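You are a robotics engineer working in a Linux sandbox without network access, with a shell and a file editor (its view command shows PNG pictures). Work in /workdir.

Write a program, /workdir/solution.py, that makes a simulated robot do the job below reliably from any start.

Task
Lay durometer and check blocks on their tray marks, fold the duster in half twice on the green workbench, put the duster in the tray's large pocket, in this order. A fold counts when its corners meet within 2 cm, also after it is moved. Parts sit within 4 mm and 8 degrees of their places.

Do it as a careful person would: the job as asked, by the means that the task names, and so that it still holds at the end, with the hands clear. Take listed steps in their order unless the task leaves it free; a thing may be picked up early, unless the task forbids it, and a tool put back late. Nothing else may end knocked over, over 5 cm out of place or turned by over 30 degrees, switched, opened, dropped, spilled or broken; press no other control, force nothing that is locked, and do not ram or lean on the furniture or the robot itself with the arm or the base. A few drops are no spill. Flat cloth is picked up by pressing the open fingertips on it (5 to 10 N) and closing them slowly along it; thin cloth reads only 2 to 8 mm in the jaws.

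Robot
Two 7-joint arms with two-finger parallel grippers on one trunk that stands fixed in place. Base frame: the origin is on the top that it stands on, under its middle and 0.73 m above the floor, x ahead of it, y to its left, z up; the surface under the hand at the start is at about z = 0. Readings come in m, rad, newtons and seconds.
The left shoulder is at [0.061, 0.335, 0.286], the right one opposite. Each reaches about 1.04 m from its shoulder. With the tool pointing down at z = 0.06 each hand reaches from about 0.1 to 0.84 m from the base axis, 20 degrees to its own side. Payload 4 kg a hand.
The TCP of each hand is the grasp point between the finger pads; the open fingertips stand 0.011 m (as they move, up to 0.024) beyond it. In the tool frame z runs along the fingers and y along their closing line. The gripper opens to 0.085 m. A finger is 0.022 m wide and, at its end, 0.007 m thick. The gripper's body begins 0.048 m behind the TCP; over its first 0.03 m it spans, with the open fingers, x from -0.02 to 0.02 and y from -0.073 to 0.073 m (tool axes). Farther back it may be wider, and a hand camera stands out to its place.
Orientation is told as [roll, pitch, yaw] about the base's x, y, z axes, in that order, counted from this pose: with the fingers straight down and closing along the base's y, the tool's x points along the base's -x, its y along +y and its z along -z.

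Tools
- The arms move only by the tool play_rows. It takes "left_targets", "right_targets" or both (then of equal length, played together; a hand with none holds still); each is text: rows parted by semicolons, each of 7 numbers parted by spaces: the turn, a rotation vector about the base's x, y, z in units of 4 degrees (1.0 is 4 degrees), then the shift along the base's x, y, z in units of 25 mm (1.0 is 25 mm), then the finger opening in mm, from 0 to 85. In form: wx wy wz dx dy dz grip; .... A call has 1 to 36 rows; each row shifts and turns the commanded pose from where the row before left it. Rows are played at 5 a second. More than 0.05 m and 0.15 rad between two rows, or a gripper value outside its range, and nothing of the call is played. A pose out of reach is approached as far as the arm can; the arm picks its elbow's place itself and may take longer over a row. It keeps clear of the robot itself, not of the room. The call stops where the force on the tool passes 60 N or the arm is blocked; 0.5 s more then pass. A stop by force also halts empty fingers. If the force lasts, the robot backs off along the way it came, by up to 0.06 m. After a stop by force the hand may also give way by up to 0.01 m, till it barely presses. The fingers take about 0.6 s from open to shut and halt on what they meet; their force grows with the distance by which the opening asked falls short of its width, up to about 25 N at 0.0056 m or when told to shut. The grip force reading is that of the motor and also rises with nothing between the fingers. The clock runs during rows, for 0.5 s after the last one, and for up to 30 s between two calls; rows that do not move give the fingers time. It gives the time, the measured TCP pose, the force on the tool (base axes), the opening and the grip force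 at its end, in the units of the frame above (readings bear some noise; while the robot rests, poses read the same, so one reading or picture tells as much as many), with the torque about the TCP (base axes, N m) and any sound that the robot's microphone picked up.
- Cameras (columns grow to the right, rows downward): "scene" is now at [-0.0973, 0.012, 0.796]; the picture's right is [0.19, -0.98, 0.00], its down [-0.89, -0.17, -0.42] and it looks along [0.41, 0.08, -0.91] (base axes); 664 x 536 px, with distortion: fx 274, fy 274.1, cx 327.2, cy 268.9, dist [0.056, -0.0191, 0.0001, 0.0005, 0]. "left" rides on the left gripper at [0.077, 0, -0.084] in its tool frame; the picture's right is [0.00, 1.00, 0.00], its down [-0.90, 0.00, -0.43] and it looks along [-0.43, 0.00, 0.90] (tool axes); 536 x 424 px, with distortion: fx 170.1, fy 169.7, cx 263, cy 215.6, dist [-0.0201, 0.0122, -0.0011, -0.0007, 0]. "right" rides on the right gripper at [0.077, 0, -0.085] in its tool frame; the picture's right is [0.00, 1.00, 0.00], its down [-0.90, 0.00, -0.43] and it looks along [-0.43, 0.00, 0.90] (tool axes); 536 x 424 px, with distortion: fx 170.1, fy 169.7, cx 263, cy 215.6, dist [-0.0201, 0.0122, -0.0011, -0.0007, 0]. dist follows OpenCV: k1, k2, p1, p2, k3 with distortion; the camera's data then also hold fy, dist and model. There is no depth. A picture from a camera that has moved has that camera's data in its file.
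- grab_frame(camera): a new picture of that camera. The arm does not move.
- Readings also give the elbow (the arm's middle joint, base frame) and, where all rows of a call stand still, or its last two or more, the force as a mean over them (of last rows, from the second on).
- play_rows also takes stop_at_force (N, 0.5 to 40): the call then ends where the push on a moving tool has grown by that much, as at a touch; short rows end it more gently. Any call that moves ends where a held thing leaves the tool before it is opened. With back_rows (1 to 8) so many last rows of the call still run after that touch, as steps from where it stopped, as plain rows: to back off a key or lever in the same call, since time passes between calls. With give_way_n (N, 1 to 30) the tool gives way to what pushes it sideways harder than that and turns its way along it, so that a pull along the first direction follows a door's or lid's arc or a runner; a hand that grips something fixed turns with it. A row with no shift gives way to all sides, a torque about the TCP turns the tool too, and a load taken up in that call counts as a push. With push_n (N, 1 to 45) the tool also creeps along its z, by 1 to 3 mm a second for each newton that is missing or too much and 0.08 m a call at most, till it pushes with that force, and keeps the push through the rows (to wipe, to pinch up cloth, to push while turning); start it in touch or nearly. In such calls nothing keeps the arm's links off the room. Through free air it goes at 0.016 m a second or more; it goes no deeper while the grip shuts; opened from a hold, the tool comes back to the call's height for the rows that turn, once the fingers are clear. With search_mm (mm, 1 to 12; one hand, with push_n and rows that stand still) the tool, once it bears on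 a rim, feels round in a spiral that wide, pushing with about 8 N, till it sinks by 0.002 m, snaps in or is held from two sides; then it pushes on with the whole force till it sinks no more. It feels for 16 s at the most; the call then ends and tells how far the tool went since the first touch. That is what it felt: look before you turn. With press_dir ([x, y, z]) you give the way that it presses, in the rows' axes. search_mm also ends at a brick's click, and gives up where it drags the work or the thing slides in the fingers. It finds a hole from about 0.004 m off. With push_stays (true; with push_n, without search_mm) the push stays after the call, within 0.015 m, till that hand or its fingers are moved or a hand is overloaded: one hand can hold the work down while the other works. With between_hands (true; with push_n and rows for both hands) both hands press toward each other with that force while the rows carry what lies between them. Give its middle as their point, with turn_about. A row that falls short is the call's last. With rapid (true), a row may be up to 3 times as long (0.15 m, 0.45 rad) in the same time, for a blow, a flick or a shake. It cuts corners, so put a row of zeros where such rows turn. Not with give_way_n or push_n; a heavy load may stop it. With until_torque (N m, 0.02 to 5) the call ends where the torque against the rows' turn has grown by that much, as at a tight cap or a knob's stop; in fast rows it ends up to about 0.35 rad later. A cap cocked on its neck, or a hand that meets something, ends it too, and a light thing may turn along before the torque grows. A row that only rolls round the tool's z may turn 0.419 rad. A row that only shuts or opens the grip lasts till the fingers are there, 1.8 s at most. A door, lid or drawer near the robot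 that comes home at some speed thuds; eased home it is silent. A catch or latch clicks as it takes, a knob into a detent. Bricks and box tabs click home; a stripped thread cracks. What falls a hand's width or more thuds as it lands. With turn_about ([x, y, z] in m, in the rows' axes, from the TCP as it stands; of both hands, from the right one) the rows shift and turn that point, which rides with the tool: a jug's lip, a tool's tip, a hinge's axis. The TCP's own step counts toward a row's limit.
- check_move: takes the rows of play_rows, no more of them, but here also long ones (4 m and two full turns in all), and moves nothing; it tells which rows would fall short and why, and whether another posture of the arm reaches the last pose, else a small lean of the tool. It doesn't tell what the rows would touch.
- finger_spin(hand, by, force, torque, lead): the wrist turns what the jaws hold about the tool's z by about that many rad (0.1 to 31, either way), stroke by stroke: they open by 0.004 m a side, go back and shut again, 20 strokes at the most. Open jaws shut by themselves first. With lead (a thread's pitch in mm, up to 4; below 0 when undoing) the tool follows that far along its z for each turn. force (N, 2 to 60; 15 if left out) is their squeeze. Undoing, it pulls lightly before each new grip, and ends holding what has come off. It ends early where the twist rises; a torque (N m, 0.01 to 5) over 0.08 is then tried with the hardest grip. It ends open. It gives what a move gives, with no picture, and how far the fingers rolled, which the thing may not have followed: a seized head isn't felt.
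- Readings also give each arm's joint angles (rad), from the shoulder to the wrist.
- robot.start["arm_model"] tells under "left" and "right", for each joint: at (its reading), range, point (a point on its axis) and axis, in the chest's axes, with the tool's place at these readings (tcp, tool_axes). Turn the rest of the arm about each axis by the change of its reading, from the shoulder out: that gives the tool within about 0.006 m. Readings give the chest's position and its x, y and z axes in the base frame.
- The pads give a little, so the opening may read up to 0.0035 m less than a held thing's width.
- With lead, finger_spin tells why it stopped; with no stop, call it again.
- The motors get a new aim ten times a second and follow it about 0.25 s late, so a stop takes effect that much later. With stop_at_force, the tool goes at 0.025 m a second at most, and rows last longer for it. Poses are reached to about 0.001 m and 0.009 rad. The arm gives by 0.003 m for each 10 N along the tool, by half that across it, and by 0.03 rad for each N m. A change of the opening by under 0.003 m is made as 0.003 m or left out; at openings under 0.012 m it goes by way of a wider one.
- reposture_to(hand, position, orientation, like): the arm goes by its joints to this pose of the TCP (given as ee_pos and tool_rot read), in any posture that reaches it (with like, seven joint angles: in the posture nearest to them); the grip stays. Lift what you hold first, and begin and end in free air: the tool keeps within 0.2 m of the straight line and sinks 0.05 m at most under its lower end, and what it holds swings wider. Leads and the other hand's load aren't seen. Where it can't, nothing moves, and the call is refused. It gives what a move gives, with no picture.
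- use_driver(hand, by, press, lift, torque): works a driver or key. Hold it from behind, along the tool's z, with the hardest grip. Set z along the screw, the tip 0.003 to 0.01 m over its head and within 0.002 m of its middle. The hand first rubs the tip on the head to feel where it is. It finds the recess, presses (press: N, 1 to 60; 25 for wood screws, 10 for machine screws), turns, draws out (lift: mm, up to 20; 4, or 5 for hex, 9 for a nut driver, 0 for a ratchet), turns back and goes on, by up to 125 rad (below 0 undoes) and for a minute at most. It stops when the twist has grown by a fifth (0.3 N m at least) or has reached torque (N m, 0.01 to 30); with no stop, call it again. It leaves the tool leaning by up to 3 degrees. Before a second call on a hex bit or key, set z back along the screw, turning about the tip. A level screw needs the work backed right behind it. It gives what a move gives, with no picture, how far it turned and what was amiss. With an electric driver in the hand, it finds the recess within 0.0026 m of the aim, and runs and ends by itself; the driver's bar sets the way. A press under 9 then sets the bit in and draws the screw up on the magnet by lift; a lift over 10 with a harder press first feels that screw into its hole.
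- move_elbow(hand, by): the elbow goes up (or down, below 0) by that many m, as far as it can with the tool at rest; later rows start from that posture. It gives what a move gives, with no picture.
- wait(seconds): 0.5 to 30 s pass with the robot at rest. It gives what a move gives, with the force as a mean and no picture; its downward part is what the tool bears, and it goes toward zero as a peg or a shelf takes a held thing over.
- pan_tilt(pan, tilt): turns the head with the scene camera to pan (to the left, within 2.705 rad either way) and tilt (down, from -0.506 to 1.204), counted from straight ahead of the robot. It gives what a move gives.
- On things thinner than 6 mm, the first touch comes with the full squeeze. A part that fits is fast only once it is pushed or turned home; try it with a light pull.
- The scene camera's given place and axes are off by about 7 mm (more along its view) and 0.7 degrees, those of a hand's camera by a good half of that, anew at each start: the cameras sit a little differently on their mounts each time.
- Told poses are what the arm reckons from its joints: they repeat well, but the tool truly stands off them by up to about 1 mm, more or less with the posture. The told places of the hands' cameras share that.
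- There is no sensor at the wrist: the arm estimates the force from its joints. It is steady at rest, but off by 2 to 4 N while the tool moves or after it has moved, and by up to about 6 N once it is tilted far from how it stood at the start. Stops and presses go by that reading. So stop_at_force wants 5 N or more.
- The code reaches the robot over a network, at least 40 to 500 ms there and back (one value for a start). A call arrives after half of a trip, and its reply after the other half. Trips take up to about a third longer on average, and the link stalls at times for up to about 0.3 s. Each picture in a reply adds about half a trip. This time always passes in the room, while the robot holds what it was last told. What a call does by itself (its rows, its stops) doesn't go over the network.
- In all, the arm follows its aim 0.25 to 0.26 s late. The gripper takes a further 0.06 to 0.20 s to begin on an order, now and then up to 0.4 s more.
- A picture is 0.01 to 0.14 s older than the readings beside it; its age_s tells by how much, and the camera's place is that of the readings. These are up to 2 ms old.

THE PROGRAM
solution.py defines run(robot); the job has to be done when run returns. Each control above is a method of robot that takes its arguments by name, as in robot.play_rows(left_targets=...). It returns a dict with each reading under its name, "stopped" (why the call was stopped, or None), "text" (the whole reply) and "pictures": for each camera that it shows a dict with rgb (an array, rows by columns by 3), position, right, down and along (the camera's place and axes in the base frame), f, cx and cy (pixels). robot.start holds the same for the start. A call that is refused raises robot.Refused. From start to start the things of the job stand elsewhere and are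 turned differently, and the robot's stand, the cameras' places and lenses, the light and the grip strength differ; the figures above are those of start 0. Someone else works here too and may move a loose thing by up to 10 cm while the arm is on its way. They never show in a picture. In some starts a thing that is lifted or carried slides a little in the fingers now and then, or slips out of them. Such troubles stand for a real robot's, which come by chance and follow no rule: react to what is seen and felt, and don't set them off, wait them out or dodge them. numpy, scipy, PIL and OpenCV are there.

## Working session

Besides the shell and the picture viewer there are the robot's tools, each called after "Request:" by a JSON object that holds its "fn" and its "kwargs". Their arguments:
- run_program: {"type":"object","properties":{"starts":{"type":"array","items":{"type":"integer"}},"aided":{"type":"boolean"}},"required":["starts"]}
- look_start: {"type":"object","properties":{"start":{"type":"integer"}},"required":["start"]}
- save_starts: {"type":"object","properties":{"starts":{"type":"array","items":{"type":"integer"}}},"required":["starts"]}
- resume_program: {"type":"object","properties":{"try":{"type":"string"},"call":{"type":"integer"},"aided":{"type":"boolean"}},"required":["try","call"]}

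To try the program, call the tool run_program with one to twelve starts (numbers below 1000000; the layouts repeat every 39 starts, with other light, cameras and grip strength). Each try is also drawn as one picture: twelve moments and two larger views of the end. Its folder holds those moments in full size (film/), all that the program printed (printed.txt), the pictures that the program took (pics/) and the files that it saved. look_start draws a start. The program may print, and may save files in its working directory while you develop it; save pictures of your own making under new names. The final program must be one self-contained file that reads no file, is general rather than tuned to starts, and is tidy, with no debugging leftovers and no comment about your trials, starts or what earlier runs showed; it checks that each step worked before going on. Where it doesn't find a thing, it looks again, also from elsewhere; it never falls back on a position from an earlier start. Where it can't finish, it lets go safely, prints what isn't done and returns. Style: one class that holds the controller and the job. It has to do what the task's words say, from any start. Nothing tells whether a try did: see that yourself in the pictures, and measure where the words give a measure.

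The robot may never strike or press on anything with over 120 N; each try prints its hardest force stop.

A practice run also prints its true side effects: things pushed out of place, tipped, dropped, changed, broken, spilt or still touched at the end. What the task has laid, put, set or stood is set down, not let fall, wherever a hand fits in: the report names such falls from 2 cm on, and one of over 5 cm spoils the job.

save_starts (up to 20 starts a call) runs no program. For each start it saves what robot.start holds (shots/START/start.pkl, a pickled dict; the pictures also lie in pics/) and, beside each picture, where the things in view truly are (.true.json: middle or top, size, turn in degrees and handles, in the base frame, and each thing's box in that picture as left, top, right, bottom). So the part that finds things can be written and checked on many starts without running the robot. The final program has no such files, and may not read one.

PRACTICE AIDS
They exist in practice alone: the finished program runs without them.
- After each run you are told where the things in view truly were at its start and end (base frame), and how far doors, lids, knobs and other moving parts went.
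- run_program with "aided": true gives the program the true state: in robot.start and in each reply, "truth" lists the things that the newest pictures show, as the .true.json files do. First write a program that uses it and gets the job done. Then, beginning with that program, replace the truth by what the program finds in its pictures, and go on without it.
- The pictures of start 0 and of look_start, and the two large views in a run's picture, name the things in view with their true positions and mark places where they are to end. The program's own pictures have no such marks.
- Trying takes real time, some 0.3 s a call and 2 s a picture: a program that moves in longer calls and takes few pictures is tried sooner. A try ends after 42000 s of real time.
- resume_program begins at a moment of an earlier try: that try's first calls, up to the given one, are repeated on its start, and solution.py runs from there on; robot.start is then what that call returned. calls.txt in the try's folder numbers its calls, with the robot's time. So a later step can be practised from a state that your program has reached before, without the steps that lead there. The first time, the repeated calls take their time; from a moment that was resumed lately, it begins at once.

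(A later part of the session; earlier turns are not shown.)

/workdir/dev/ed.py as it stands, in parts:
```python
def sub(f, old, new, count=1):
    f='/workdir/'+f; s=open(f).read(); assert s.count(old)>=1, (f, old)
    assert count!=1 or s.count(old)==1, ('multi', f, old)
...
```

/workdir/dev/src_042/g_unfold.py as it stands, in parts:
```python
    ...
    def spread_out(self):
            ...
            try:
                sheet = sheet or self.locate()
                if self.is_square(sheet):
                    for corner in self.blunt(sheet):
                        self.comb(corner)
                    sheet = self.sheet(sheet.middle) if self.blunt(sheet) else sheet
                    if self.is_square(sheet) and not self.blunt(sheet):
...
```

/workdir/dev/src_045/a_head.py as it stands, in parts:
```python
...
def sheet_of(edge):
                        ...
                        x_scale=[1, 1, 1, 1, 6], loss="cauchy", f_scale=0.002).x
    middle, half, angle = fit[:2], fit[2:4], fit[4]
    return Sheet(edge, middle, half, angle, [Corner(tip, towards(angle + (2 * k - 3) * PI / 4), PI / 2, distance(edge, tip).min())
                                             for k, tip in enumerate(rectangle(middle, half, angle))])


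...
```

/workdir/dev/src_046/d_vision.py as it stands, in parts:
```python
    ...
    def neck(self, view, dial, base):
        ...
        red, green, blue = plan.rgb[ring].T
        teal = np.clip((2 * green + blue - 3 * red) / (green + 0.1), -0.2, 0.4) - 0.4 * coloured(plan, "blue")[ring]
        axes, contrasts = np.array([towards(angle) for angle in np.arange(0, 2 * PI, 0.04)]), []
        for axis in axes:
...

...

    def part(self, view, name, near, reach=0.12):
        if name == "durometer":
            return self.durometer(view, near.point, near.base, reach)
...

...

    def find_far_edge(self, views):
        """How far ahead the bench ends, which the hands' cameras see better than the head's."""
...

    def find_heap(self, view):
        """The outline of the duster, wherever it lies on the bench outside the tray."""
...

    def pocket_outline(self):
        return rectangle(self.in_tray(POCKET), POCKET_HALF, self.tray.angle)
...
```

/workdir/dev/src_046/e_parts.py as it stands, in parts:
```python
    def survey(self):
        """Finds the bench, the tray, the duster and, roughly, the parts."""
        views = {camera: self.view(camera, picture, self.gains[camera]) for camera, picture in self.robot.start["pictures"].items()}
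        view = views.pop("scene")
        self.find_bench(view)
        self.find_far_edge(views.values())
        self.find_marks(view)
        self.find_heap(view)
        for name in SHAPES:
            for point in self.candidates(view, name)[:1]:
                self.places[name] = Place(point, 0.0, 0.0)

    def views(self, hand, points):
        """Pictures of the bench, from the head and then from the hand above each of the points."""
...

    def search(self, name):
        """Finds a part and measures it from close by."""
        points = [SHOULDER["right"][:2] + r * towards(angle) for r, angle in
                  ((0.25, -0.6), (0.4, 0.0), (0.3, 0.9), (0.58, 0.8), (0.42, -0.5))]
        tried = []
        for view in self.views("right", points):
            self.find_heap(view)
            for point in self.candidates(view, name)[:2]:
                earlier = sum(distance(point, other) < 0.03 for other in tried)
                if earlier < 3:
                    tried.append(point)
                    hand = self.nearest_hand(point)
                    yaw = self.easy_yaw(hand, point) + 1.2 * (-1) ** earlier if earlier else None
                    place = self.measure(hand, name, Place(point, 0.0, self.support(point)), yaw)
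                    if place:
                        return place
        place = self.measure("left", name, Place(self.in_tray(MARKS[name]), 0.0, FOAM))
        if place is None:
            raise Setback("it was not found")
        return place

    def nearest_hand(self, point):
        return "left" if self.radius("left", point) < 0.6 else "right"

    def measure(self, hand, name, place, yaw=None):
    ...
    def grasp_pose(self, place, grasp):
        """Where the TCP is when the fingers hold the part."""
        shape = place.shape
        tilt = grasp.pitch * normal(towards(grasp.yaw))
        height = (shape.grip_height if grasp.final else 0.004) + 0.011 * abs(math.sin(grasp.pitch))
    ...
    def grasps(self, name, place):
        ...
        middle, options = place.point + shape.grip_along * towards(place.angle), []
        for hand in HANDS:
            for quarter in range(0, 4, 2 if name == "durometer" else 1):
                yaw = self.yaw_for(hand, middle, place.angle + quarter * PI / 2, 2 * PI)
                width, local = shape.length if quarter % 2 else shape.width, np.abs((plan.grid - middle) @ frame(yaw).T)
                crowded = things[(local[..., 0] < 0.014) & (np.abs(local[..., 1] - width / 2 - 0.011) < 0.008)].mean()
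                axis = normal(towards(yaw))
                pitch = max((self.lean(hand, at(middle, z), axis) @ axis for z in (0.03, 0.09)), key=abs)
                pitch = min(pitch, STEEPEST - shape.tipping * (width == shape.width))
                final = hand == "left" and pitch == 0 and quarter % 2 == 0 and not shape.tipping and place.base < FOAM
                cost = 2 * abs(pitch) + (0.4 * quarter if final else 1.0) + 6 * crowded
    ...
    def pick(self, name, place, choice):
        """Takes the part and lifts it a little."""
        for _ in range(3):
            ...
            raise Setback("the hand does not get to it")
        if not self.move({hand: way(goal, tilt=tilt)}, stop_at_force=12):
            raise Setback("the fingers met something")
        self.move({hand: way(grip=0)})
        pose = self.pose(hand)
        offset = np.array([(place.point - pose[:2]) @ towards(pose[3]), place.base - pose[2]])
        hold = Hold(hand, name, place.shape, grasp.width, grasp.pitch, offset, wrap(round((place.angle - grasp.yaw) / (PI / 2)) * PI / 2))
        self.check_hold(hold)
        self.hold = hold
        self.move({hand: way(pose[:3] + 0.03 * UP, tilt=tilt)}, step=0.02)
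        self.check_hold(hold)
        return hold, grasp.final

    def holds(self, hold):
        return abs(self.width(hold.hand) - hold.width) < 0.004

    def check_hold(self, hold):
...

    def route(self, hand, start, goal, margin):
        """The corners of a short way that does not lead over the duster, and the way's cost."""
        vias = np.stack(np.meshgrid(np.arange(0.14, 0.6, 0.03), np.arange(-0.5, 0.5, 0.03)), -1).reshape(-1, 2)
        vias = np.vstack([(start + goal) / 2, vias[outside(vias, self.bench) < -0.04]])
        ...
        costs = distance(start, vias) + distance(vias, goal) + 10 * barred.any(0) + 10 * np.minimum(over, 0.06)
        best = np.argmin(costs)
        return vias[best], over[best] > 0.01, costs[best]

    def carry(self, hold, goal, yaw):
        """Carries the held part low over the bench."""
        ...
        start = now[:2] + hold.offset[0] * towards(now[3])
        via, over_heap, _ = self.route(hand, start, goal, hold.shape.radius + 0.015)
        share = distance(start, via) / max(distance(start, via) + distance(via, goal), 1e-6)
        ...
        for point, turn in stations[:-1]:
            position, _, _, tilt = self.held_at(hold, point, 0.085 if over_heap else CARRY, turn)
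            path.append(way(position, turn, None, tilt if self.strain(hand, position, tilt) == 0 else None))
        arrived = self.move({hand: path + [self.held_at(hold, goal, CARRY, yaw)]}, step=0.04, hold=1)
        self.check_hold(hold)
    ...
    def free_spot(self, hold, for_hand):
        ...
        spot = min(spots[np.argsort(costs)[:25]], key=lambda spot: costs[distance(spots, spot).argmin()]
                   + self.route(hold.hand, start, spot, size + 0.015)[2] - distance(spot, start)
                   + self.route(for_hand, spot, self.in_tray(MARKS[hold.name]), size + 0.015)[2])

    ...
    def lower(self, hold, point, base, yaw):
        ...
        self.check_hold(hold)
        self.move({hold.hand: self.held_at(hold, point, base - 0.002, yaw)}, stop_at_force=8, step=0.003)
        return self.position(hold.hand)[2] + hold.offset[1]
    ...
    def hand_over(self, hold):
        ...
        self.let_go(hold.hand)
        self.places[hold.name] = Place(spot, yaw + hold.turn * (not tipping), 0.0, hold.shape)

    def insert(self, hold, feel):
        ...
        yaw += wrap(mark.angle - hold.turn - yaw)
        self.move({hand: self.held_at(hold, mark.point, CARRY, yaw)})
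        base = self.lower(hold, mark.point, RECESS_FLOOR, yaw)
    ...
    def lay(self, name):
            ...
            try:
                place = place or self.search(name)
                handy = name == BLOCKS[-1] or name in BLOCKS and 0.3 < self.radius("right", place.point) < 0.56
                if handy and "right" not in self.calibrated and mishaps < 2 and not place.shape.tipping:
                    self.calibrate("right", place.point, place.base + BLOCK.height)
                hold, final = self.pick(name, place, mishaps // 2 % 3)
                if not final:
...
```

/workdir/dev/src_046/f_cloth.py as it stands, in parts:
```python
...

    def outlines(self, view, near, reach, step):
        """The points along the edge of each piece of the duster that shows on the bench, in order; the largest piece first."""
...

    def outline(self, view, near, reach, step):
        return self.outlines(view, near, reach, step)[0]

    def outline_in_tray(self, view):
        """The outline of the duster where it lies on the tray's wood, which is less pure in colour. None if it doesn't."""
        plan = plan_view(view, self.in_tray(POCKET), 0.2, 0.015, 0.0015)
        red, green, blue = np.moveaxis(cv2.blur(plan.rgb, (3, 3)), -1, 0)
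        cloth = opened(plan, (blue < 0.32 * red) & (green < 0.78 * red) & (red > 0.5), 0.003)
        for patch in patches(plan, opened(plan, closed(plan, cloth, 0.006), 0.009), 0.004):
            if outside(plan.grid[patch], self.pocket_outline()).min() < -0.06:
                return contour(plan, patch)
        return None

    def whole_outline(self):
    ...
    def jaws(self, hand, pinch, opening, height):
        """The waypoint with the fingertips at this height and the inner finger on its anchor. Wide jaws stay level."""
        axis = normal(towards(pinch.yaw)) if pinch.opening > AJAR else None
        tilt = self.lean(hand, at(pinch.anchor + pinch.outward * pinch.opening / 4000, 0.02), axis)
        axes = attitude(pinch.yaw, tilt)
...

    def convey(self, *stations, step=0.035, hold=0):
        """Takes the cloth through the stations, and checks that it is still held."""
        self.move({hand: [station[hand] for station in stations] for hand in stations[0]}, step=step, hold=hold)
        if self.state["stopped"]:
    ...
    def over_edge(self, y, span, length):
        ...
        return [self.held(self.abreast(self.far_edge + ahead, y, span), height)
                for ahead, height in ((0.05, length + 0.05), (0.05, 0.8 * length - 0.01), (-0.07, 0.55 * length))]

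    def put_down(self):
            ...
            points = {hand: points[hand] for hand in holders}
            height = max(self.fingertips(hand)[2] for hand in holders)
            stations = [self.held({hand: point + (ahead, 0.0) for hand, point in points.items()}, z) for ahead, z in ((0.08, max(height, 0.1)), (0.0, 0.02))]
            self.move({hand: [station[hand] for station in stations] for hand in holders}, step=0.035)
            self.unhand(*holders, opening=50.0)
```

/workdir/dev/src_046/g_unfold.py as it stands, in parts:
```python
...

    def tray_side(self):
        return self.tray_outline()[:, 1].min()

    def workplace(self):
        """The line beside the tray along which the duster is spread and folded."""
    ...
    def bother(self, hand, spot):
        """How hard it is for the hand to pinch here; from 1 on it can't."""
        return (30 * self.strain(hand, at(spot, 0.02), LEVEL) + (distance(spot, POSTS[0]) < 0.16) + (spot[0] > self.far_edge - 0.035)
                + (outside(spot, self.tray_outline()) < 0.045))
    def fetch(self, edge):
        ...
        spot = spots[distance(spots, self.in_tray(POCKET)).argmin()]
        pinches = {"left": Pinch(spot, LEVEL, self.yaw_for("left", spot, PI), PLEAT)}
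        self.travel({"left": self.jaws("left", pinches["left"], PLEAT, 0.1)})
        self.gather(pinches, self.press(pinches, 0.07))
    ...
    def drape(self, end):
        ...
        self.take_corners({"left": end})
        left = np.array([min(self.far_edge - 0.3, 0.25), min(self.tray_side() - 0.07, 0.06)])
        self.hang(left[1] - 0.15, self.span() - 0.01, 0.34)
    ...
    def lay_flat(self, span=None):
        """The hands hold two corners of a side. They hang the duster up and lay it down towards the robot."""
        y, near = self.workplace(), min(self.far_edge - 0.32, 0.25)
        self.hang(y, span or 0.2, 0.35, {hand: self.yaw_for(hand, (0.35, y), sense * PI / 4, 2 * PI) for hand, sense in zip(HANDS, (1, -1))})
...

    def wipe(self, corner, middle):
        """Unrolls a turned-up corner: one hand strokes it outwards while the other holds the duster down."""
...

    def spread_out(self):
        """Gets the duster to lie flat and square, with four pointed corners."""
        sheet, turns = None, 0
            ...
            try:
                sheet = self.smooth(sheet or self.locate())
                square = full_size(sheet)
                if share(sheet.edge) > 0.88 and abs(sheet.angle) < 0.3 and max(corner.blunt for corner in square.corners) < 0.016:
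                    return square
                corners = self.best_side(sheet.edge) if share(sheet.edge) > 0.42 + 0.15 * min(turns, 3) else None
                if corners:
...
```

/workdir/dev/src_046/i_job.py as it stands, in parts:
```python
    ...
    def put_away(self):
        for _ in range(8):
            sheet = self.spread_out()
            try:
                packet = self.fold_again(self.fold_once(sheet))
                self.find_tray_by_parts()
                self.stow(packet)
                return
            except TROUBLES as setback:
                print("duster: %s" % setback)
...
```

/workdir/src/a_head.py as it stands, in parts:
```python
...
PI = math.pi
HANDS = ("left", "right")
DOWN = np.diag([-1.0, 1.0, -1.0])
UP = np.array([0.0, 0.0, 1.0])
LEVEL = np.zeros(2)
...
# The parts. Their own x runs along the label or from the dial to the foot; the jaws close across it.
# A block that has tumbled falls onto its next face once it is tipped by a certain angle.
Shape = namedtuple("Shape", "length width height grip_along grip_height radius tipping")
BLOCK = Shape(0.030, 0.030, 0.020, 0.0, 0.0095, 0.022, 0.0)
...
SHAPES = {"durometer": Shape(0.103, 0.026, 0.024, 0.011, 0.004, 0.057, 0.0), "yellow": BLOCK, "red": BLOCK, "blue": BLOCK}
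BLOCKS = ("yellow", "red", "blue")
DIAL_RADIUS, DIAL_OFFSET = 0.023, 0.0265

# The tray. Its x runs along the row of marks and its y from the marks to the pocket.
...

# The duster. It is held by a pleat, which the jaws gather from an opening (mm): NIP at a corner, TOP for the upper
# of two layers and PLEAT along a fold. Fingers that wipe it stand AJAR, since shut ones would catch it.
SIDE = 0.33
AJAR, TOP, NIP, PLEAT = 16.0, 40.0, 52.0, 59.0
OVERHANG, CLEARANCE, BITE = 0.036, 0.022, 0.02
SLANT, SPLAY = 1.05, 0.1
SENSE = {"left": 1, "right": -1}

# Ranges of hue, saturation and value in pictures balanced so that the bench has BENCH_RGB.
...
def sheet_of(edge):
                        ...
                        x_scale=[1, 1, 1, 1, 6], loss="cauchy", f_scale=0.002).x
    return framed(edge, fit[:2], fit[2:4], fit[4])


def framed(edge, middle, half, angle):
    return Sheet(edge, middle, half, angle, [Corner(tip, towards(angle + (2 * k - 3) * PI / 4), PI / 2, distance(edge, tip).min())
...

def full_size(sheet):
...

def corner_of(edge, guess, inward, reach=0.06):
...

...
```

```bash
cd /workdir; mkdir -p dev/src_051; cp src/*.py dev/src_051/; rm src/h_clamp.py
cat > src/h_fold.py <<'E'

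    # --------------------------------------------------------------- folding

    def slide(self, spots, *stations):
        """Presses on the duster at the spots and takes it along. A station tells where their middle is then, and how far it has turned."""
        middle, opening = np.mean(list(spots.values()), axis=0), 70.0 / len(spots)

        def pins(centre, turn):
            return {hand: Pinch(centre + (spot - middle) @ frame(turn), LEVEL, PI + turn - stations[-1][1] / len(spots), opening)
                    for hand, spot in spots.items()}

        self.travel({**self.parking("left"), **{hand: self.jaws(hand, pin, opening, 0.045) for hand, pin in pins(middle, 0.0).items()}})
        heights = self.press(pins(middle, 0.0), 0.025)
        path = [(pins(*station), 0.002) for station in stations] + [(pins(*stations[-1]), lift) for lift in (0.003, 0.012, 0.05)]
        self.move({hand: [self.jaws(hand, pin[hand], opening, heights[hand] + lift) for pin, lift in path] for hand in spots},
                  step=0.02, pressing=True)

    def push_out(self, tips):
        """Slides the duster until these two corners hang over the bench's far edge."""
        across = tips["left"] - tips["right"]
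        middle = (tips["left"] + tips["right"]) / 2 + 0.06 * normal(unit(across))
        spots = {hand: middle + SENSE[hand] * 0.35 * across for hand in HANDS} if across[1] > 0.75 * SIDE else {"right": middle}
        self.slide(spots, (np.array([self.far_edge + OVERHANG - 0.06, self.workplace()]), PI / 2 - heading(across)))

    def turn_strip(self, strip):
        """Turns the strip by a quarter, so that its right end hangs over the bench's edge."""
        aside, beyond = (strip.half[1] - 0.06) * normal(towards(strip.angle)), OVERHANG - strip.half[1]
        self.slide({hand: strip.middle + SENSE[hand] * aside for hand in HANDS},
                   *[(np.array([self.far_edge + ahead, self.workplace()]), turn - strip.angle)
                     for ahead, turn in ((-0.18, 0.3), (-0.2, 0.65), (-0.205, 1.0), (-0.19, 1.3), (-0.17, PI / 2), (beyond, PI / 2))])

    def turn_packet(self, packet):
        """Turns the folded duster by a quarter, so that its loose corners hang over the bench's edge."""
        self.slide({"right": packet.middle}, *[(np.array([self.far_edge + ahead, self.workplace()]), -PI / 2 - packet.angle)
                                               for ahead in (-0.15, OVERHANG - packet.half[1])])

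    def sideways(self, hand, tip, slant, roll=0.0, splay=None, opening=0.0):
        """The waypoint of a hand that points in from its own side, with the lower fingertip at this place. It splays so as to reach."""
        for swing in sorted(SPLAY + np.linspace(-0.6, 0.6, 13), key=lambda angle: abs(angle - SPLAY)) if splay is None else [splay]:
            tilt, yaw = -slant * normal(towards(-SENSE[hand] * (PI / 2 + swing))), PI - SENSE[hand] * (swing + roll)
            axes = attitude(yaw, tilt)
            position = tip + axes[:, 1] * np.sign(axes[2, 1]) * opening / 2000 - axes[:, 2] * tip_depth(opening)
            if self.strain(hand, position, tilt) == 0:
                break
        return way(position, yaw, opening, tilt)

    def overhang(self, hand, guess):
        """Where the tip of a corner that hangs over the bench's far edge would be if it were level."""
        edge = self.outline(self.look(hand), guess, 0.12, 0.001)
        side = np.median([SENSE[hand] * (SENSE[hand] * edge[np.abs(edge[:, 0] - self.far_edge + inside) < 0.002, 1]).max()
                          for inside in np.arange(0.002, 0.019, 0.004)])
        return np.array([edge[np.abs(edge[:, 1] - side) < 0.02, 0].max() - 0.003, side])

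    def scoop(self, tips, path, **options):
        """Moves the hands beside the bench's edge. The path tells how far they are in from the duster's sides, how high and how open."""
        self.move({hand: [self.sideways(hand, np.array([self.far_edge + CLEARANCE, tip[1] - SENSE[hand] * inside, z]), SLANT, 0.0, SPLAY, opening)
                          for inside, z, opening in path] for hand, tip in tips.items()}, **options)

    def clamp(self, width):
        """Takes the two corners that hang over the bench's far edge by their faces."""
        inside = BITE * math.sin(SLANT)
        under = [(-0.03, 0.05, 70.0), (-0.02, -0.038, 70.0), (inside, -0.038, 70.0), (inside, -0.014, 60.0)]
        shut = [(inside, -0.004, 44.0), (inside, -0.002, 28.0), (inside, -0.001, 14.0), (BITE, 0.0, 0.0)]
        for _ in range(4):
            self.travel({hand: self.viewpoint(hand, point, 0.09, PI)
                         for hand, point in self.abreast(self.far_edge + 0.09, self.workplace(), max(width, 0.2)).items()})
            tips = {hand: self.overhang(hand, guess) for hand, guess in self.abreast(self.far_edge, self.workplace(), width).items()}
            span = tips["left"][1] - tips["right"][1]
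            if abs(span - width) > 0.025:
                raise Setback("its corners do not lie flat at the bench's edge")
            if any(abs(tip[0] - self.far_edge - OVERHANG) > 0.009 for tip in tips.values()):
                self.push_out(tips)
                continue
            self.scoop(tips, under + shut, step=[0.045, 0.03, 0.02, 0.01] + [0.006] * 4, hold=2)
            if all(self.has_cloth(hand) for hand in HANDS):
                return Clamp(tips["left"][1] - span / 2, span - 2 * BITE - 0.003,
                             {hand: tip[0] - self.far_edge - CLEARANCE for hand, tip in tips.items()})
            self.scoop(tips, under[::-1], step=0.02)
        raise Setback("its corners were not caught")

    def clamped(self, points, height, *stance):
        return {hand: self.sideways(hand, at(point, height), *stance) for hand, point in points.items()}

    def lead(self, clamp, *stations, **options):
        """Takes the clamped corners along. A station tells how far beyond the bench's edge they are, how high, and how the hands stand."""
        self.convey(*[self.clamped(self.abreast(self.far_edge + ahead, clamp.y, clamp.span), *rest) for ahead, *rest in stations],
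                    pressing=True, **options)

    def lower_corners(self, clamp, ahead, forward):
        """The tips of the corners that lie about so far from the bench's edge and point this way, or None if they aren't pointed."""
        corners = {hand: corner_of(self.outline(self.look(hand), guess, 0.12, 0.001), guess, unit((-forward, -SENSE[hand])))
                   for hand, guess in self.abreast(self.far_edge + ahead, clamp.y, clamp.span + 2 * BITE).items()}
        pointed = all(corner and is_sharp(corner, 1.7) for corner in corners.values())
        return {hand: corner.tip for hand, corner in corners.items()} if pointed else None

    def lay_on(self, clamp, tips, forward, height, stance, opening):
        """Sets the clamped corners down on these places, and draws the fingers out from under them."""
        points = {hand: tip - (forward * (clamp.excess[hand] - 0.003), SENSE[hand] * BITE) for hand, tip in tips.items()}
        middle = (points["left"] + points["right"]) / 2
        points = {hand: middle + unit(point - middle) * min(distance(point, middle), clamp.span / 2) for hand, point in points.items()}
        self.convey(self.clamped({hand: point - (0.012 * forward, 0.0) for hand, point in points.items()}, height + 0.03, *stance),
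                    self.clamped(points, height, *stance), step=0.015, pressing=True)
        self.move({hand: [self.sideways(hand, at(point + out * towards(SENSE[hand] * (PI / 2 - stance[2])), height + rise), *stance, opening)
                          for out, rise in ((0.0, 0.0), (0.0, 0.0), (0.015, 0.004), (0.03, 0.012), (0.04, 0.06))]
                   for hand, point in points.items()}, step=0.012, pressing=True)

    def fold_sheet(self):
        """Hangs the duster up by its far corners, draws its lower half in over the bench's edge, and lays the upper half back onto it."""
        clamp = self.clamp(SIDE)
        self.lead(clamp, (0.018, 0.04, SLANT, 0.3, SPLAY))
        for _ in range(3):
            self.lead(clamp, (0.025, 0.2, SLANT, 1.0), (0.04, 0.345, SLANT, 1.2), hold=2)
            self.lead(clamp, (0.04, 0.25, SLANT, 1.3), (-0.08, 0.175, SLANT, 1.3), (-0.23, 0.155, SLANT, 1.3))
            self.lead(clamp, (-0.17, 0.145, SLANT, 1.1), (-0.11, 0.085, SLANT, 0.5), step=0.025)
            tips = self.lower_corners(clamp, -0.035, 1)
            if tips:
                return self.lay_on(clamp, tips, 1, 0.01, (0.8, 0.0, SPLAY), 16.0)
        raise Setback("its lower corners do not lie flat")

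    def fold_strip(self):
        """Lays the strip's far end over onto its near end."""
        clamp = self.clamp(SIDE / 2)
        self.lead(clamp, (-0.005, 0.035, SLANT, 0.3, SPLAY), (-0.067, 0.105, SLANT, 0.8, 0.2), (-0.137, 0.16, SLANT, 1.3, 0.3),
                  (-0.197, 0.14, 0.95, 1.8, 0.4), (-0.242, 0.09, 0.8, 2.1, 0.5), step=0.025)
        tips = self.lower_corners(clamp, OVERHANG - SIDE, -1)
        if tips is None:
            raise Setback("its near end does not lie flat")
        self.lay_on(clamp, tips, -1, 0.011, (0.65, 2.4, 0.5), 30.0)

    def checked(self, sheet, size):
        """A folded duster is no larger than its size, and fills it, only if its corners meet."""
        if np.abs(2 * sheet.half - size).max() > 0.022 or max(corner.blunt for corner in sheet.corners) > 0.03:
            raise Setback("its corners do not meet")
        return sheet

    def lift_in(self):
        """Hangs the folded duster up by its far corners and lays it into the pocket."""
        clamp, pocket = self.clamp(SIDE / 2), self.in_tray(POCKET)
        self.lead(clamp, (0.018, 0.04, SLANT, 0.3, SPLAY), (-0.04, 0.2, 0.8, 1.1))
        clamp, ahead = clamp._replace(y=pocket[1]), pocket[0] - self.far_edge
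        self.lead(clamp, (ahead - 0.07, 0.22, 0.8, 1.2), hold=2)
        self.lead(clamp, (ahead - 0.085, 0.17, 0.8, 1.2), (ahead - 0.01, 0.1, 0.7, 0.7), step=0.025)
        self.lay_on(clamp, self.abreast(pocket[0] + SIDE / 4, pocket[1], SIDE / 2), 1, POCKET_FLOOR + 0.012, (0.55, 0.0, SPLAY), 24.0)
        edge = self.outline_in_tray(self.look_at("left", pocket, 0.2, ahead=0.06))
        if edge is None or outside(edge, self.pocket_outline()).max() > 0.005:
            raise Setback("it does not lie in the pocket")
        self.checked(sheet_of(edge), (SIDE / 2, SIDE / 2))
E
cd dev; python3 - <<'E'
from ed import *
import re
def cut(f, start, end):
    f='/workdir/'+f; s=open(f).read(); a=s.index(start); b=s.index(end,a) if end else len(s); open(f,'w').write(s[:a]+s[b:])
# ---- head
sub(A,'''# The duster. It is held by a pleat, which the jaws gather from an opening (mm): NIP at a corner, TOP for the upper
# of two layers and PLEAT along a fold. Fingers that wipe it stand AJAR, since shut ones would catch it.
SIDE = 0.33
AJAR, TOP, NIP, PLEAT = 16.0, 40.0, 52.0, 59.0
OVERHANG, CLEARANCE, BITE = 0.036, 0.022, 0.02
SLANT, SPLAY = 1.05, 0.1
SENSE = {"left": 1, "right": -1}
''','''# The duster. To be spread it is held by a pleat, which the jaws gather from an opening (mm): NIP as a rule, TOP for
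# the upper of two layers. To be folded it is slid so far that it overhangs the bench, and clamped by its faces: the
# fingers come in from its sides, at a SLANT from the vertical, with a CLEARANCE from the bench, and take a BITE of it.
SIDE = 0.33
NIP, TOP = 52.0, 40.0
OVERHANG, CLEARANCE, BITE = 0.029, 0.015, 0.024
SLANT, SPLAY = 1.05, 0.1
''')
sub(A,'''HANDS = ("left", "right")
''','''HANDS = ("left", "right")
SENSE = {"left": 1, "right": -1}
''')
sub(A,'''BLOCKS = ("yellow", "red", "blue")
''','''BLOCKS = ("yellow", "red", "blue")
ASKEW = {"durometer": Shape(0.103, 0.026, 0.04, 0.0, 0.004, 0.07, 0.0), **dict.fromkeys(BLOCKS, Shape(0.036, 0.036, 0.04, 0.0, 0.004, 0.03, 0.0))}
''')
sub(A,'''# A block that has tumbled falls onto its next face once it is tipped by a certain angle.
''','''# A block that has tumbled falls onto its next face once it is tipped by a certain angle. Of a part that leans on
# something only the rough place is known.
''')
sub(A,'''    return framed(edge, fit[:2], fit[2:4], fit[4])


def framed(edge, middle, half, angle):
''','''    middle, half, angle = fit[:2], fit[2:4], fit[4]
''')
cut(A,'def full_size','def corner_of')
sub(A,'''def straight_sides(edge):''','''def far_tips(sheet):
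    """The tips of the far corners of a duster that lies spread, with a straight side between them. None if it doesn't."""
    left, right = (corner_of(sheet.edge, corner.tip, corner.inward) for corner in sheet.corners[::3])
    spread = share(sheet.edge) > 0.8 and abs(sheet.angle) < 0.3 and all(corner and is_sharp(corner, 1.5) for corner in (left, right))
    return {"left": left.tip, "right": right.tip} if spread and distance(left.tip, right.tip) > SIDE - 0.018 else None


def straight_sides(edge):''')
# ---- vision
cut(D,'    def find_far_edge','    def find_heap')
sub(D,'''    def find_heap(self, view):''','''    def find_far_edge(self):
        """Measures how far ahead the bench ends, from right above: where its green drops off for the last time."""
        guess = np.array([self.bench[:, 0].max() - 0.02, self.tray_side() - 0.1])
        plan = plan_view(self.look_at("left", guess - (0.02, 0.0), 0.1, PI), guess, (0.06, 0.08), 0.0, 0.0005)
        red, green, blue = np.median(plan.rgb, axis=1).T
        drops = np.convolve((2 * green - red - blue) / (green + 0.05), np.repeat([-0.1, 0.1], 10), "valid")
        if drops.max() < 0.03:
            raise Setback("the bench's far edge was not found")
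        last = np.flatnonzero(drops > 0.6 * drops.max())[-1]
        self.far_edge = plan.grid[10 + max(range(max(last - 10, 0), last + 1), key=drops.__getitem__), 0, 0]

    def find_heap(self, view):''')
sub(D,'''        teal = np.clip((2 * green + blue - 3 * red) / (green + 0.1), -0.2, 0.4) - 0.4 * coloured(plan, "blue")[ring]
''','''        teal = np.clip((2 * green + blue - 3 * red) / (green + 0.1), -0.2, 0.4 * (red < 0.42)) - 0.4 * coloured(plan, "blue")[ring]
''')
sub(D,'''    def part(self, view, name, near, reach=0.12):
        if name == "durometer":''','''    def askew(self, view, name, near, reach):
        """The rough place of a part, from its colour alone; of the durometer, that of its neck."""
        plan = plan_view(view, near.point, reach + 0.03, near.base + 0.02, 0.001)
        found = patches(plan, opened(plan, coloured(plan, name if name in BLOCKS else "teal"), 0.002), 0.0004, 0.003)
        if not found:
            return None
        points = min((plan.grid[patch] for patch in found), key=lambda points: distance(points.mean(0), near.point))
        turn = 0.0 if name in BLOCKS else wrap(heading(main_axis(points)) - near.angle, PI)
        return near._replace(point=points.mean(0), angle=near.angle + turn)

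    def part(self, view, name, near, reach=0.12):
        if near.shape is ASKEW[name]:
            return self.askew(view, name, near, reach / 2)
        if name == "durometer":''')
sub(D,'''    def pocket_outline(self):''','''    def tray_side(self):
        return self.tray_outline()[:, 1].min()

    def pocket_outline(self):''')
# ---- parts
sub(P,'''        views = {camera: self.view(camera, picture, self.gains[camera]) for camera, picture in self.robot.start["pictures"].items()}
        view = views.pop("scene")
        self.find_bench(view)
        self.find_far_edge(views.values())
''','''        view = self.view("scene", self.robot.start["pictures"]["scene"], self.gains["scene"])
        self.find_bench(view)
''')
cut(P,'    def search(self, name):','    def nearest_hand')
sub(P,'''    def nearest_hand''','''    def search(self, name):
        """Finds a part and measures it from close by. Where it doesn't look as it should, a second look settles for its rough place."""
        points = [SHOULDER["right"][:2] + r * towards(angle) for r, angle in
                  ((0.25, -0.6), (0.4, 0.0), (0.3, 0.9), (0.58, 0.8), (0.42, -0.5))]
        tried, last = [], [self.places[name].point] if name in self.lost else []
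        for view in self.views("right", points):
            self.find_heap(view)
            for point in last + self.candidates(view, name)[:2]:
                earlier = sum(distance(point, other) < 0.03 for other in tried)
                if earlier < 3:
                    tried.append(point)
                    hand = self.nearest_hand(point)
                    yaw = self.easy_yaw(hand, point) + 1.2 * (-1) ** earlier if earlier else None
                    near = Place(point, 0.0, self.support(point))
                    place = self.measure(hand, name, near, yaw) or earlier and self.measure(hand, name, near._replace(shape=ASKEW[name]), yaw)
                    if place:
                        return place
        near = Place(self.in_tray(MARKS[name]), 0.0, FOAM)
        place = self.measure("left", name, near) or self.measure("left", name, near._replace(shape=ASKEW[name]))
        if place is None:
            raise Setback("it was not found")
        return place

    def nearest_hand''')
E
grep -n "self.lost" ../src/*.py
```

```text
../src/e_parts.py:31:        tried, last = [], [self.places[name].point] if name in self.lost else []
```

```bash
cd /workdir/dev; python3 - <<'E'
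from ed import *
def cut(f, start, end):
    f='/workdir/'+f; s=open(f).read(); a=s.index(start); b=s.index(end,a) if end else len(s); open(f,'w').write(s[:a]+s[b:])
sub(P,'''        tried, last = [], [self.places[name].point] if name in self.lost else []
''','''        tried, last = [], [self.places[name].point] if name in self.places else []
''')
sub(P,'''for point in last + self.candidates(view, name)[:2]:''','''for point in self.candidates(view, name)[:2] + last:''')
sub(P,'''        shape = place.shape
        plan = plan_view(self.sight''','''        shape, askew = place.shape, place.shape is ASKEW[name]
        plan = plan_view(self.sight''')
sub(P,'''            for quarter in range(0, 4, 2 if name == "durometer" else 1):''','''            for quarter in np.arange(0, 4, 2 if name == "durometer" else 0.25 if askew else 1):''')
sub(P,'''                crowded = things[(local[..., 0] < 0.014) & (np.abs(local[..., 1] - width / 2 - 0.011) < 0.008)].mean()
''','''                crowded = things[(local[..., 0] < 0.014) & (local[..., 1] > 0.017) & (local[..., 1] < width / 2 + 0.019)].mean()
''')
sub(P,'''quarter % 2 == 0 and not shape.tipping and place.base < FOAM''','''quarter % 2 == 0 and shape is SHAPES[name] and place.base < FOAM''')
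sub(P,'''        if not self.move({hand: way(goal, tilt=tilt)}, stop_at_force=12):
            raise Setback("the fingers met something")
        self.move({hand: way(grip=0)})
        pose = self.pose(hand)
        offset = np.array([(place.point - pose[:2]) @ towards(pose[3]), place.base - pose[2]])
        hold = Hold(hand, name, place.shape, grasp.width, grasp.pitch, offset, wrap(round((place.angle - grasp.yaw) / (PI / 2)) * PI / 2))
        self.check_hold(hold)
        self.hold = hold
        self.move({hand: way(pose[:3] + 0.03 * UP, tilt=tilt)}, step=0.02)
        self.check_hold(hold)
        return hold, grasp.final
''','''        arrived = self.move({hand: way(goal, tilt=tilt)}, stop_at_force=12)
        self.move({hand: way(grip=0)})
        if not 0.015 < self.width(hand) < 0.048:
            raise Setback("the fingers missed it")
        pose = self.pose(hand)
        offset = np.array([(place.point - pose[:2]) @ towards(pose[3]), place.base - pose[2]])
        hold = Hold(hand, name, place.shape, grasp.width, grasp.pitch, offset, wrap(round((place.angle - grasp.yaw) / (PI / 2)) * PI / 2))
        if not arrived or not self.holds(hold) or place.shape is ASKEW[name]:
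            hold = hold._replace(shape=ASKEW[name], width=self.width(hand), offset=np.array([offset[0], -pose[2]]))
        self.hold = hold
        self.move({hand: way(pose[:3] + 0.03 * UP, tilt=tilt)}, step=0.02)
        self.check_hold(hold)
        return hold, grasp.final and hold.shape is SHAPES[name]
''')
sub(P,'''        """Takes the part and lifts it a little."""''','''        """Takes the part and lifts it a little. If the fingers meet something or close otherwise than they should, it is held askew."""''')
sub(P,'''        return abs(self.width(hold.hand) - hold.width) < 0.004
''','''        if hold.shape is ASKEW[hold.name]:
            return self.width(hold.hand) > 0.015
        return abs(self.width(hold.hand) - hold.width) < 0.004
''')
sub(P,'''hold._replace(shape=ASKEW[name], width=self.width(hand), offset''','''hold._replace(shape=ASKEW[name], offset''')
sub(P,'''    def route(self, hand, start, goal, margin):
        """The corners of a short way that does not lead over the duster, and the way's cost."""
''','''    def route(self, hand, name, start, goal):
        """The corner of a short way for a part that leads over nothing else, whether it does lead over the duster, and its cost."""
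        margin = SHAPES[name].radius + 0.015
''')
sub(P,'''        best = np.argmin(costs)
        return vias''','''        for other in set(self.places) - {name}:
            costs += 4 * np.clip(margin + SHAPES[other].radius - distance(points, self.places[other].point), 0, None).max(0)
        best = np.argmin(costs)
        return vias''')
sub(P,'''self.route(hand, start, goal, hold.shape.radius + 0.015)''','''self.route(hand, hold.name, start, goal)''')
sub(P,'''self.route(hold.hand, start, spot, size + 0.015)[2]''','''self.route(hold.hand, hold.name, start, spot)[2]''')
sub(P,'''self.route(for_hand, spot, self.in_tray(MARKS[hold.name]), size + 0.015)[2]''','''self.route(for_hand, hold.name, spot, self.in_tray(MARKS[hold.name]))[2]''')
sub(P,'''0.085 if over_heap else CARRY, turn)''','''0.085 if over_heap else self.headroom(point), turn)''')
sub(P,'''[self.held_at(hold, goal, CARRY, yaw)]}''','''[self.held_at(hold, goal, self.headroom(goal), yaw)]}''')
sub(P,'''self.held_at(hold, mark.point, CARRY, yaw)''','''self.held_at(hold, mark.point, self.headroom(mark.point), yaw)''')
sub(P,'''    def carry(self, hold, goal, yaw):''','''    def headroom(self, point):
        return CARRY + POCKET_FLOOR * (outside(point, self.tray_outline()) < 0.06)

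    def carry(self, hold, goal, yaw):''')
sub(P,'''        self.move({hold.hand: self.held_at(hold, point, base - 0.002, yaw)}, stop_at_force=8, step=0.003)''',
'''        doubt = RIM if hold.shape is ASKEW[hold.name] else 0.002
        self.move({hold.hand: self.held_at(hold, point, base - doubt, yaw)}, stop_at_force=8, step=0.003)''')
sub(P,'''        self.places[hold.name] = Place(spot, yaw + hold.turn * (not tipping), 0.0, hold.shape)''',
'''        self.places[hold.name] = Place(spot, yaw + hold.turn * (not tipping), 0.0, SHAPES[hold.name])''')
sub(P,'''                place = place or self.search(name)
''','''                place = place or self.search(name)
                if mishaps > 2 and mishaps % 2:
                    place = place._replace(shape=ASKEW[name])
''')
sub(P,'''mishaps < 2 and not place.shape.tipping:''','''mishaps < 2 and place.shape is BLOCK:''')
sub(P,'''self.pick(name, place, mishaps // 2 % 3)''','''self.pick(name, place, max(mishaps - 1, 0) // 3 % 3)''')
sub(P,'''        for hand in HANDS:
            if self.position(hand)[2] < 0.07 or self.grip[hand] == 0:''','''        if hold:
            self.places[hold.name] = Place(self.position(hold.hand)[:2], 0.0, 0.0)
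        for hand in HANDS:
            if self.position(hand)[2] < 0.07 or self.grip[hand] == 0:''')
sub(P,'''        for name in SHAPES:
            self.lay(name)''','''        for name in SHAPES:
            self.lay(name)
        for name in SHAPES:
            if not self.seated(name):
                self.lay(name)''')
# ---- cloth
cut(F,'    def outlines(','    def outline_in_tray')
sub(F,'''    def outline_in_tray''','''    def outline(self, view, near, reach, step):
        """The points along the edge of the duster, as far as it shows on the bench, in order."""
        plan = plan_view(view, near, reach, 0.001, step)
        tray = np.vstack([self.tray_outline(), along_ray(view, self.tray_outline(), RIM, 0.0)])
        cloth = (plan.rgb[..., 1] < 0.78 * plan.rgb[..., 0]) & (plan.rgb[..., 0] > 0.12) & plan.seen
        cloth &= (outside(plan.grid, tray) > 4 * step) & (outside(plan.grid, self.bench) < 0.1)
        orange = coloured(plan, "orange")
        for patch in patches(plan, opened(plan, cloth, step), 0.001):
            if orange[patch].mean() > 0.5:
                return contour(plan, patch)
        raise Setback("it is not in sight")

    def outline_in_tray''')
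sub(F,''' inner finger on its anchor. Wide jaws stay level."""
        axis = normal(towards(pinch.yaw)) if pinch.opening > AJAR else None
        tilt = self.lean(hand, at(pinch.anchor + pinch.outward * pinch.opening / 4000, 0.02), axis)''',''' inner finger on its anchor. The closing line stays level."""
        tilt = self.lean(hand, at(pinch.anchor + pinch.outward * pinch.opening / 4000, 0.02), normal(towards(pinch.yaw)))''')
sub(F,'''*stations, step=0.035, hold=0):''','''*stations, step=0.035, **options):''')
sub(F,'''for hand in stations[0]}, step=step, hold=hold)''','''for hand in stations[0]}, step=step, **options)''')
sub(F,'''((0.05, length + 0.05), (0.05, 0.8 * length - 0.01), (-0.07, 0.55 * length))''','''((0.04, length + 0.05), (0.04, 0.8 * length - 0.01), (-0.08, 0.55 * length))''')
sub(F,'''            height = max(self.fingertips(hand)[2] for hand in holders)
            stations = [self.held({hand: point + (ahead, 0.0) for hand, point in points.items()}, z) for ahead, z in ((0.08, max(height, 0.1)), (0.0, 0.02))]
            self.move({hand: [station[hand] for station in stations] for hand in holders}, step=0.035)
''','''            height = max(self.fingertips(hand)[2] for hand in holders) + 0.05
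            stations = [self.held({hand: point + (ahead, 0.0) for hand, point in points.items()}, z) for ahead, z in ((0.08, height), (0.0, 0.02))]
            self.move({hand: [way(self.position(hand) + 0.05 * UP, tilt=self.pose(hand)[4:])] + [station[hand] for station in stations]
                       for hand in holders}, step=0.035)
''')
cut(G,'    def tray_side','    def workplace')
sub(G,'''self.yaw_for("left", spot, PI), PLEAT)}''','''self.yaw_for("left", spot, PI), NIP)}''')
sub(G,'''pinches["left"], PLEAT, 0.1)''','''pinches["left"], NIP, 0.1)''')
sub(G,'''self.far_edge - 0.035)''','''self.far_edge - 0.04)''')
sub(G,'''min(self.far_edge - 0.3, 0.25)''','''min(self.far_edge - 0.31, 0.25)''')
sub(G,'''min(self.far_edge - 0.32, 0.25)''','''min(self.far_edge - 0.33, 0.25)''')
cut(G,'    def wipe','    def spread_out')
sub(G,'''        """Gets the duster to lie flat and square, with four pointed corners."""''','''        """Gets the duster to lie spread and square to the bench, and gives the tips of its far corners."""''')
sub(G,'''                sheet = self.smooth(sheet or self.locate())
                square = full_size(sheet)
                if share(sheet.edge) > 0.88 and abs(sheet.angle) < 0.3 and max(corner.blunt for corner in square.corners) < 0.016:
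                    return square
''','''                sheet = sheet or self.locate()
                tips = far_tips(sheet)
                if tips:
                    return tips
''')
sub(I,'''        for _ in range(8):
            sheet = self.spread_out()
            try:
                packet = self.fold_again(self.fold_once(sheet))
                self.find_tray_by_parts()
                self.stow(packet)
                return
''','''        self.find_far_edge()
        for _ in range(8):
            tips = self.spread_out()
            try:
                self.push_out(tips)
                self.fold_sheet()
                self.turn_strip(self.folded(0.12, (SIDE / 2, SIDE), 0.2))
                self.fold_strip()
                self.find_tray_by_parts()
                self.turn_packet(self.folded(0.22, (SIDE / 2, SIDE / 2), 0.15))
                return self.lift_in()
''')
sub(H,'''    def lift_in(self):''','''    def folded(self, inside, size, height):
        """The folded duster that lies about so far from the bench's edge, as seen from this height."""
        return self.checked(self.sheet(np.array([self.far_edge - inside, self.workplace()]), height), size)

    def lift_in(self):''')
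E
cat ../src/i_job.py; grep -n "PLEAT\|AJAR\|framed\|full_size\|outlines" ../src/*.py
```

```text
    # --------------------------------------------------------------- the job

    def put_away(self):
        self.find_far_edge()
        for _ in range(8):
            tips = self.spread_out()
            try:
                self.push_out(tips)
                self.fold_sheet()
                self.turn_strip(self.folded(0.12, (SIDE / 2, SIDE), 0.2))
                self.fold_strip()
                self.find_tray_by_parts()
                self.turn_packet(self.folded(0.22, (SIDE / 2, SIDE / 2), 0.15))
                return self.lift_in()
            except TROUBLES as setback:
                print("duster: %s" % setback)
                self.put_down()
        raise Setback("its folds did not come out right")

    def run(self):
        steps = [(self.survey, "finding the things"), (self.lay_parts, "laying the parts on their marks"),
                 (self.put_away, "folding the duster and putting it into the pocket")]
        try:
            while steps:
                steps[0][0]()
                steps.pop(0)
        except (*TROUBLES, self.robot.Refused) as setback:
            print("Not done: %s (%s)" % ("; ".join(words for _, words in steps), setback))
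            if any(self.has_cloth(hand) for hand in HANDS) and not self.hold:
                self.put_down()
            self.recover()
        self.travel(self.parking(*HANDS))


def run(robot):
    Job(robot).run()
```

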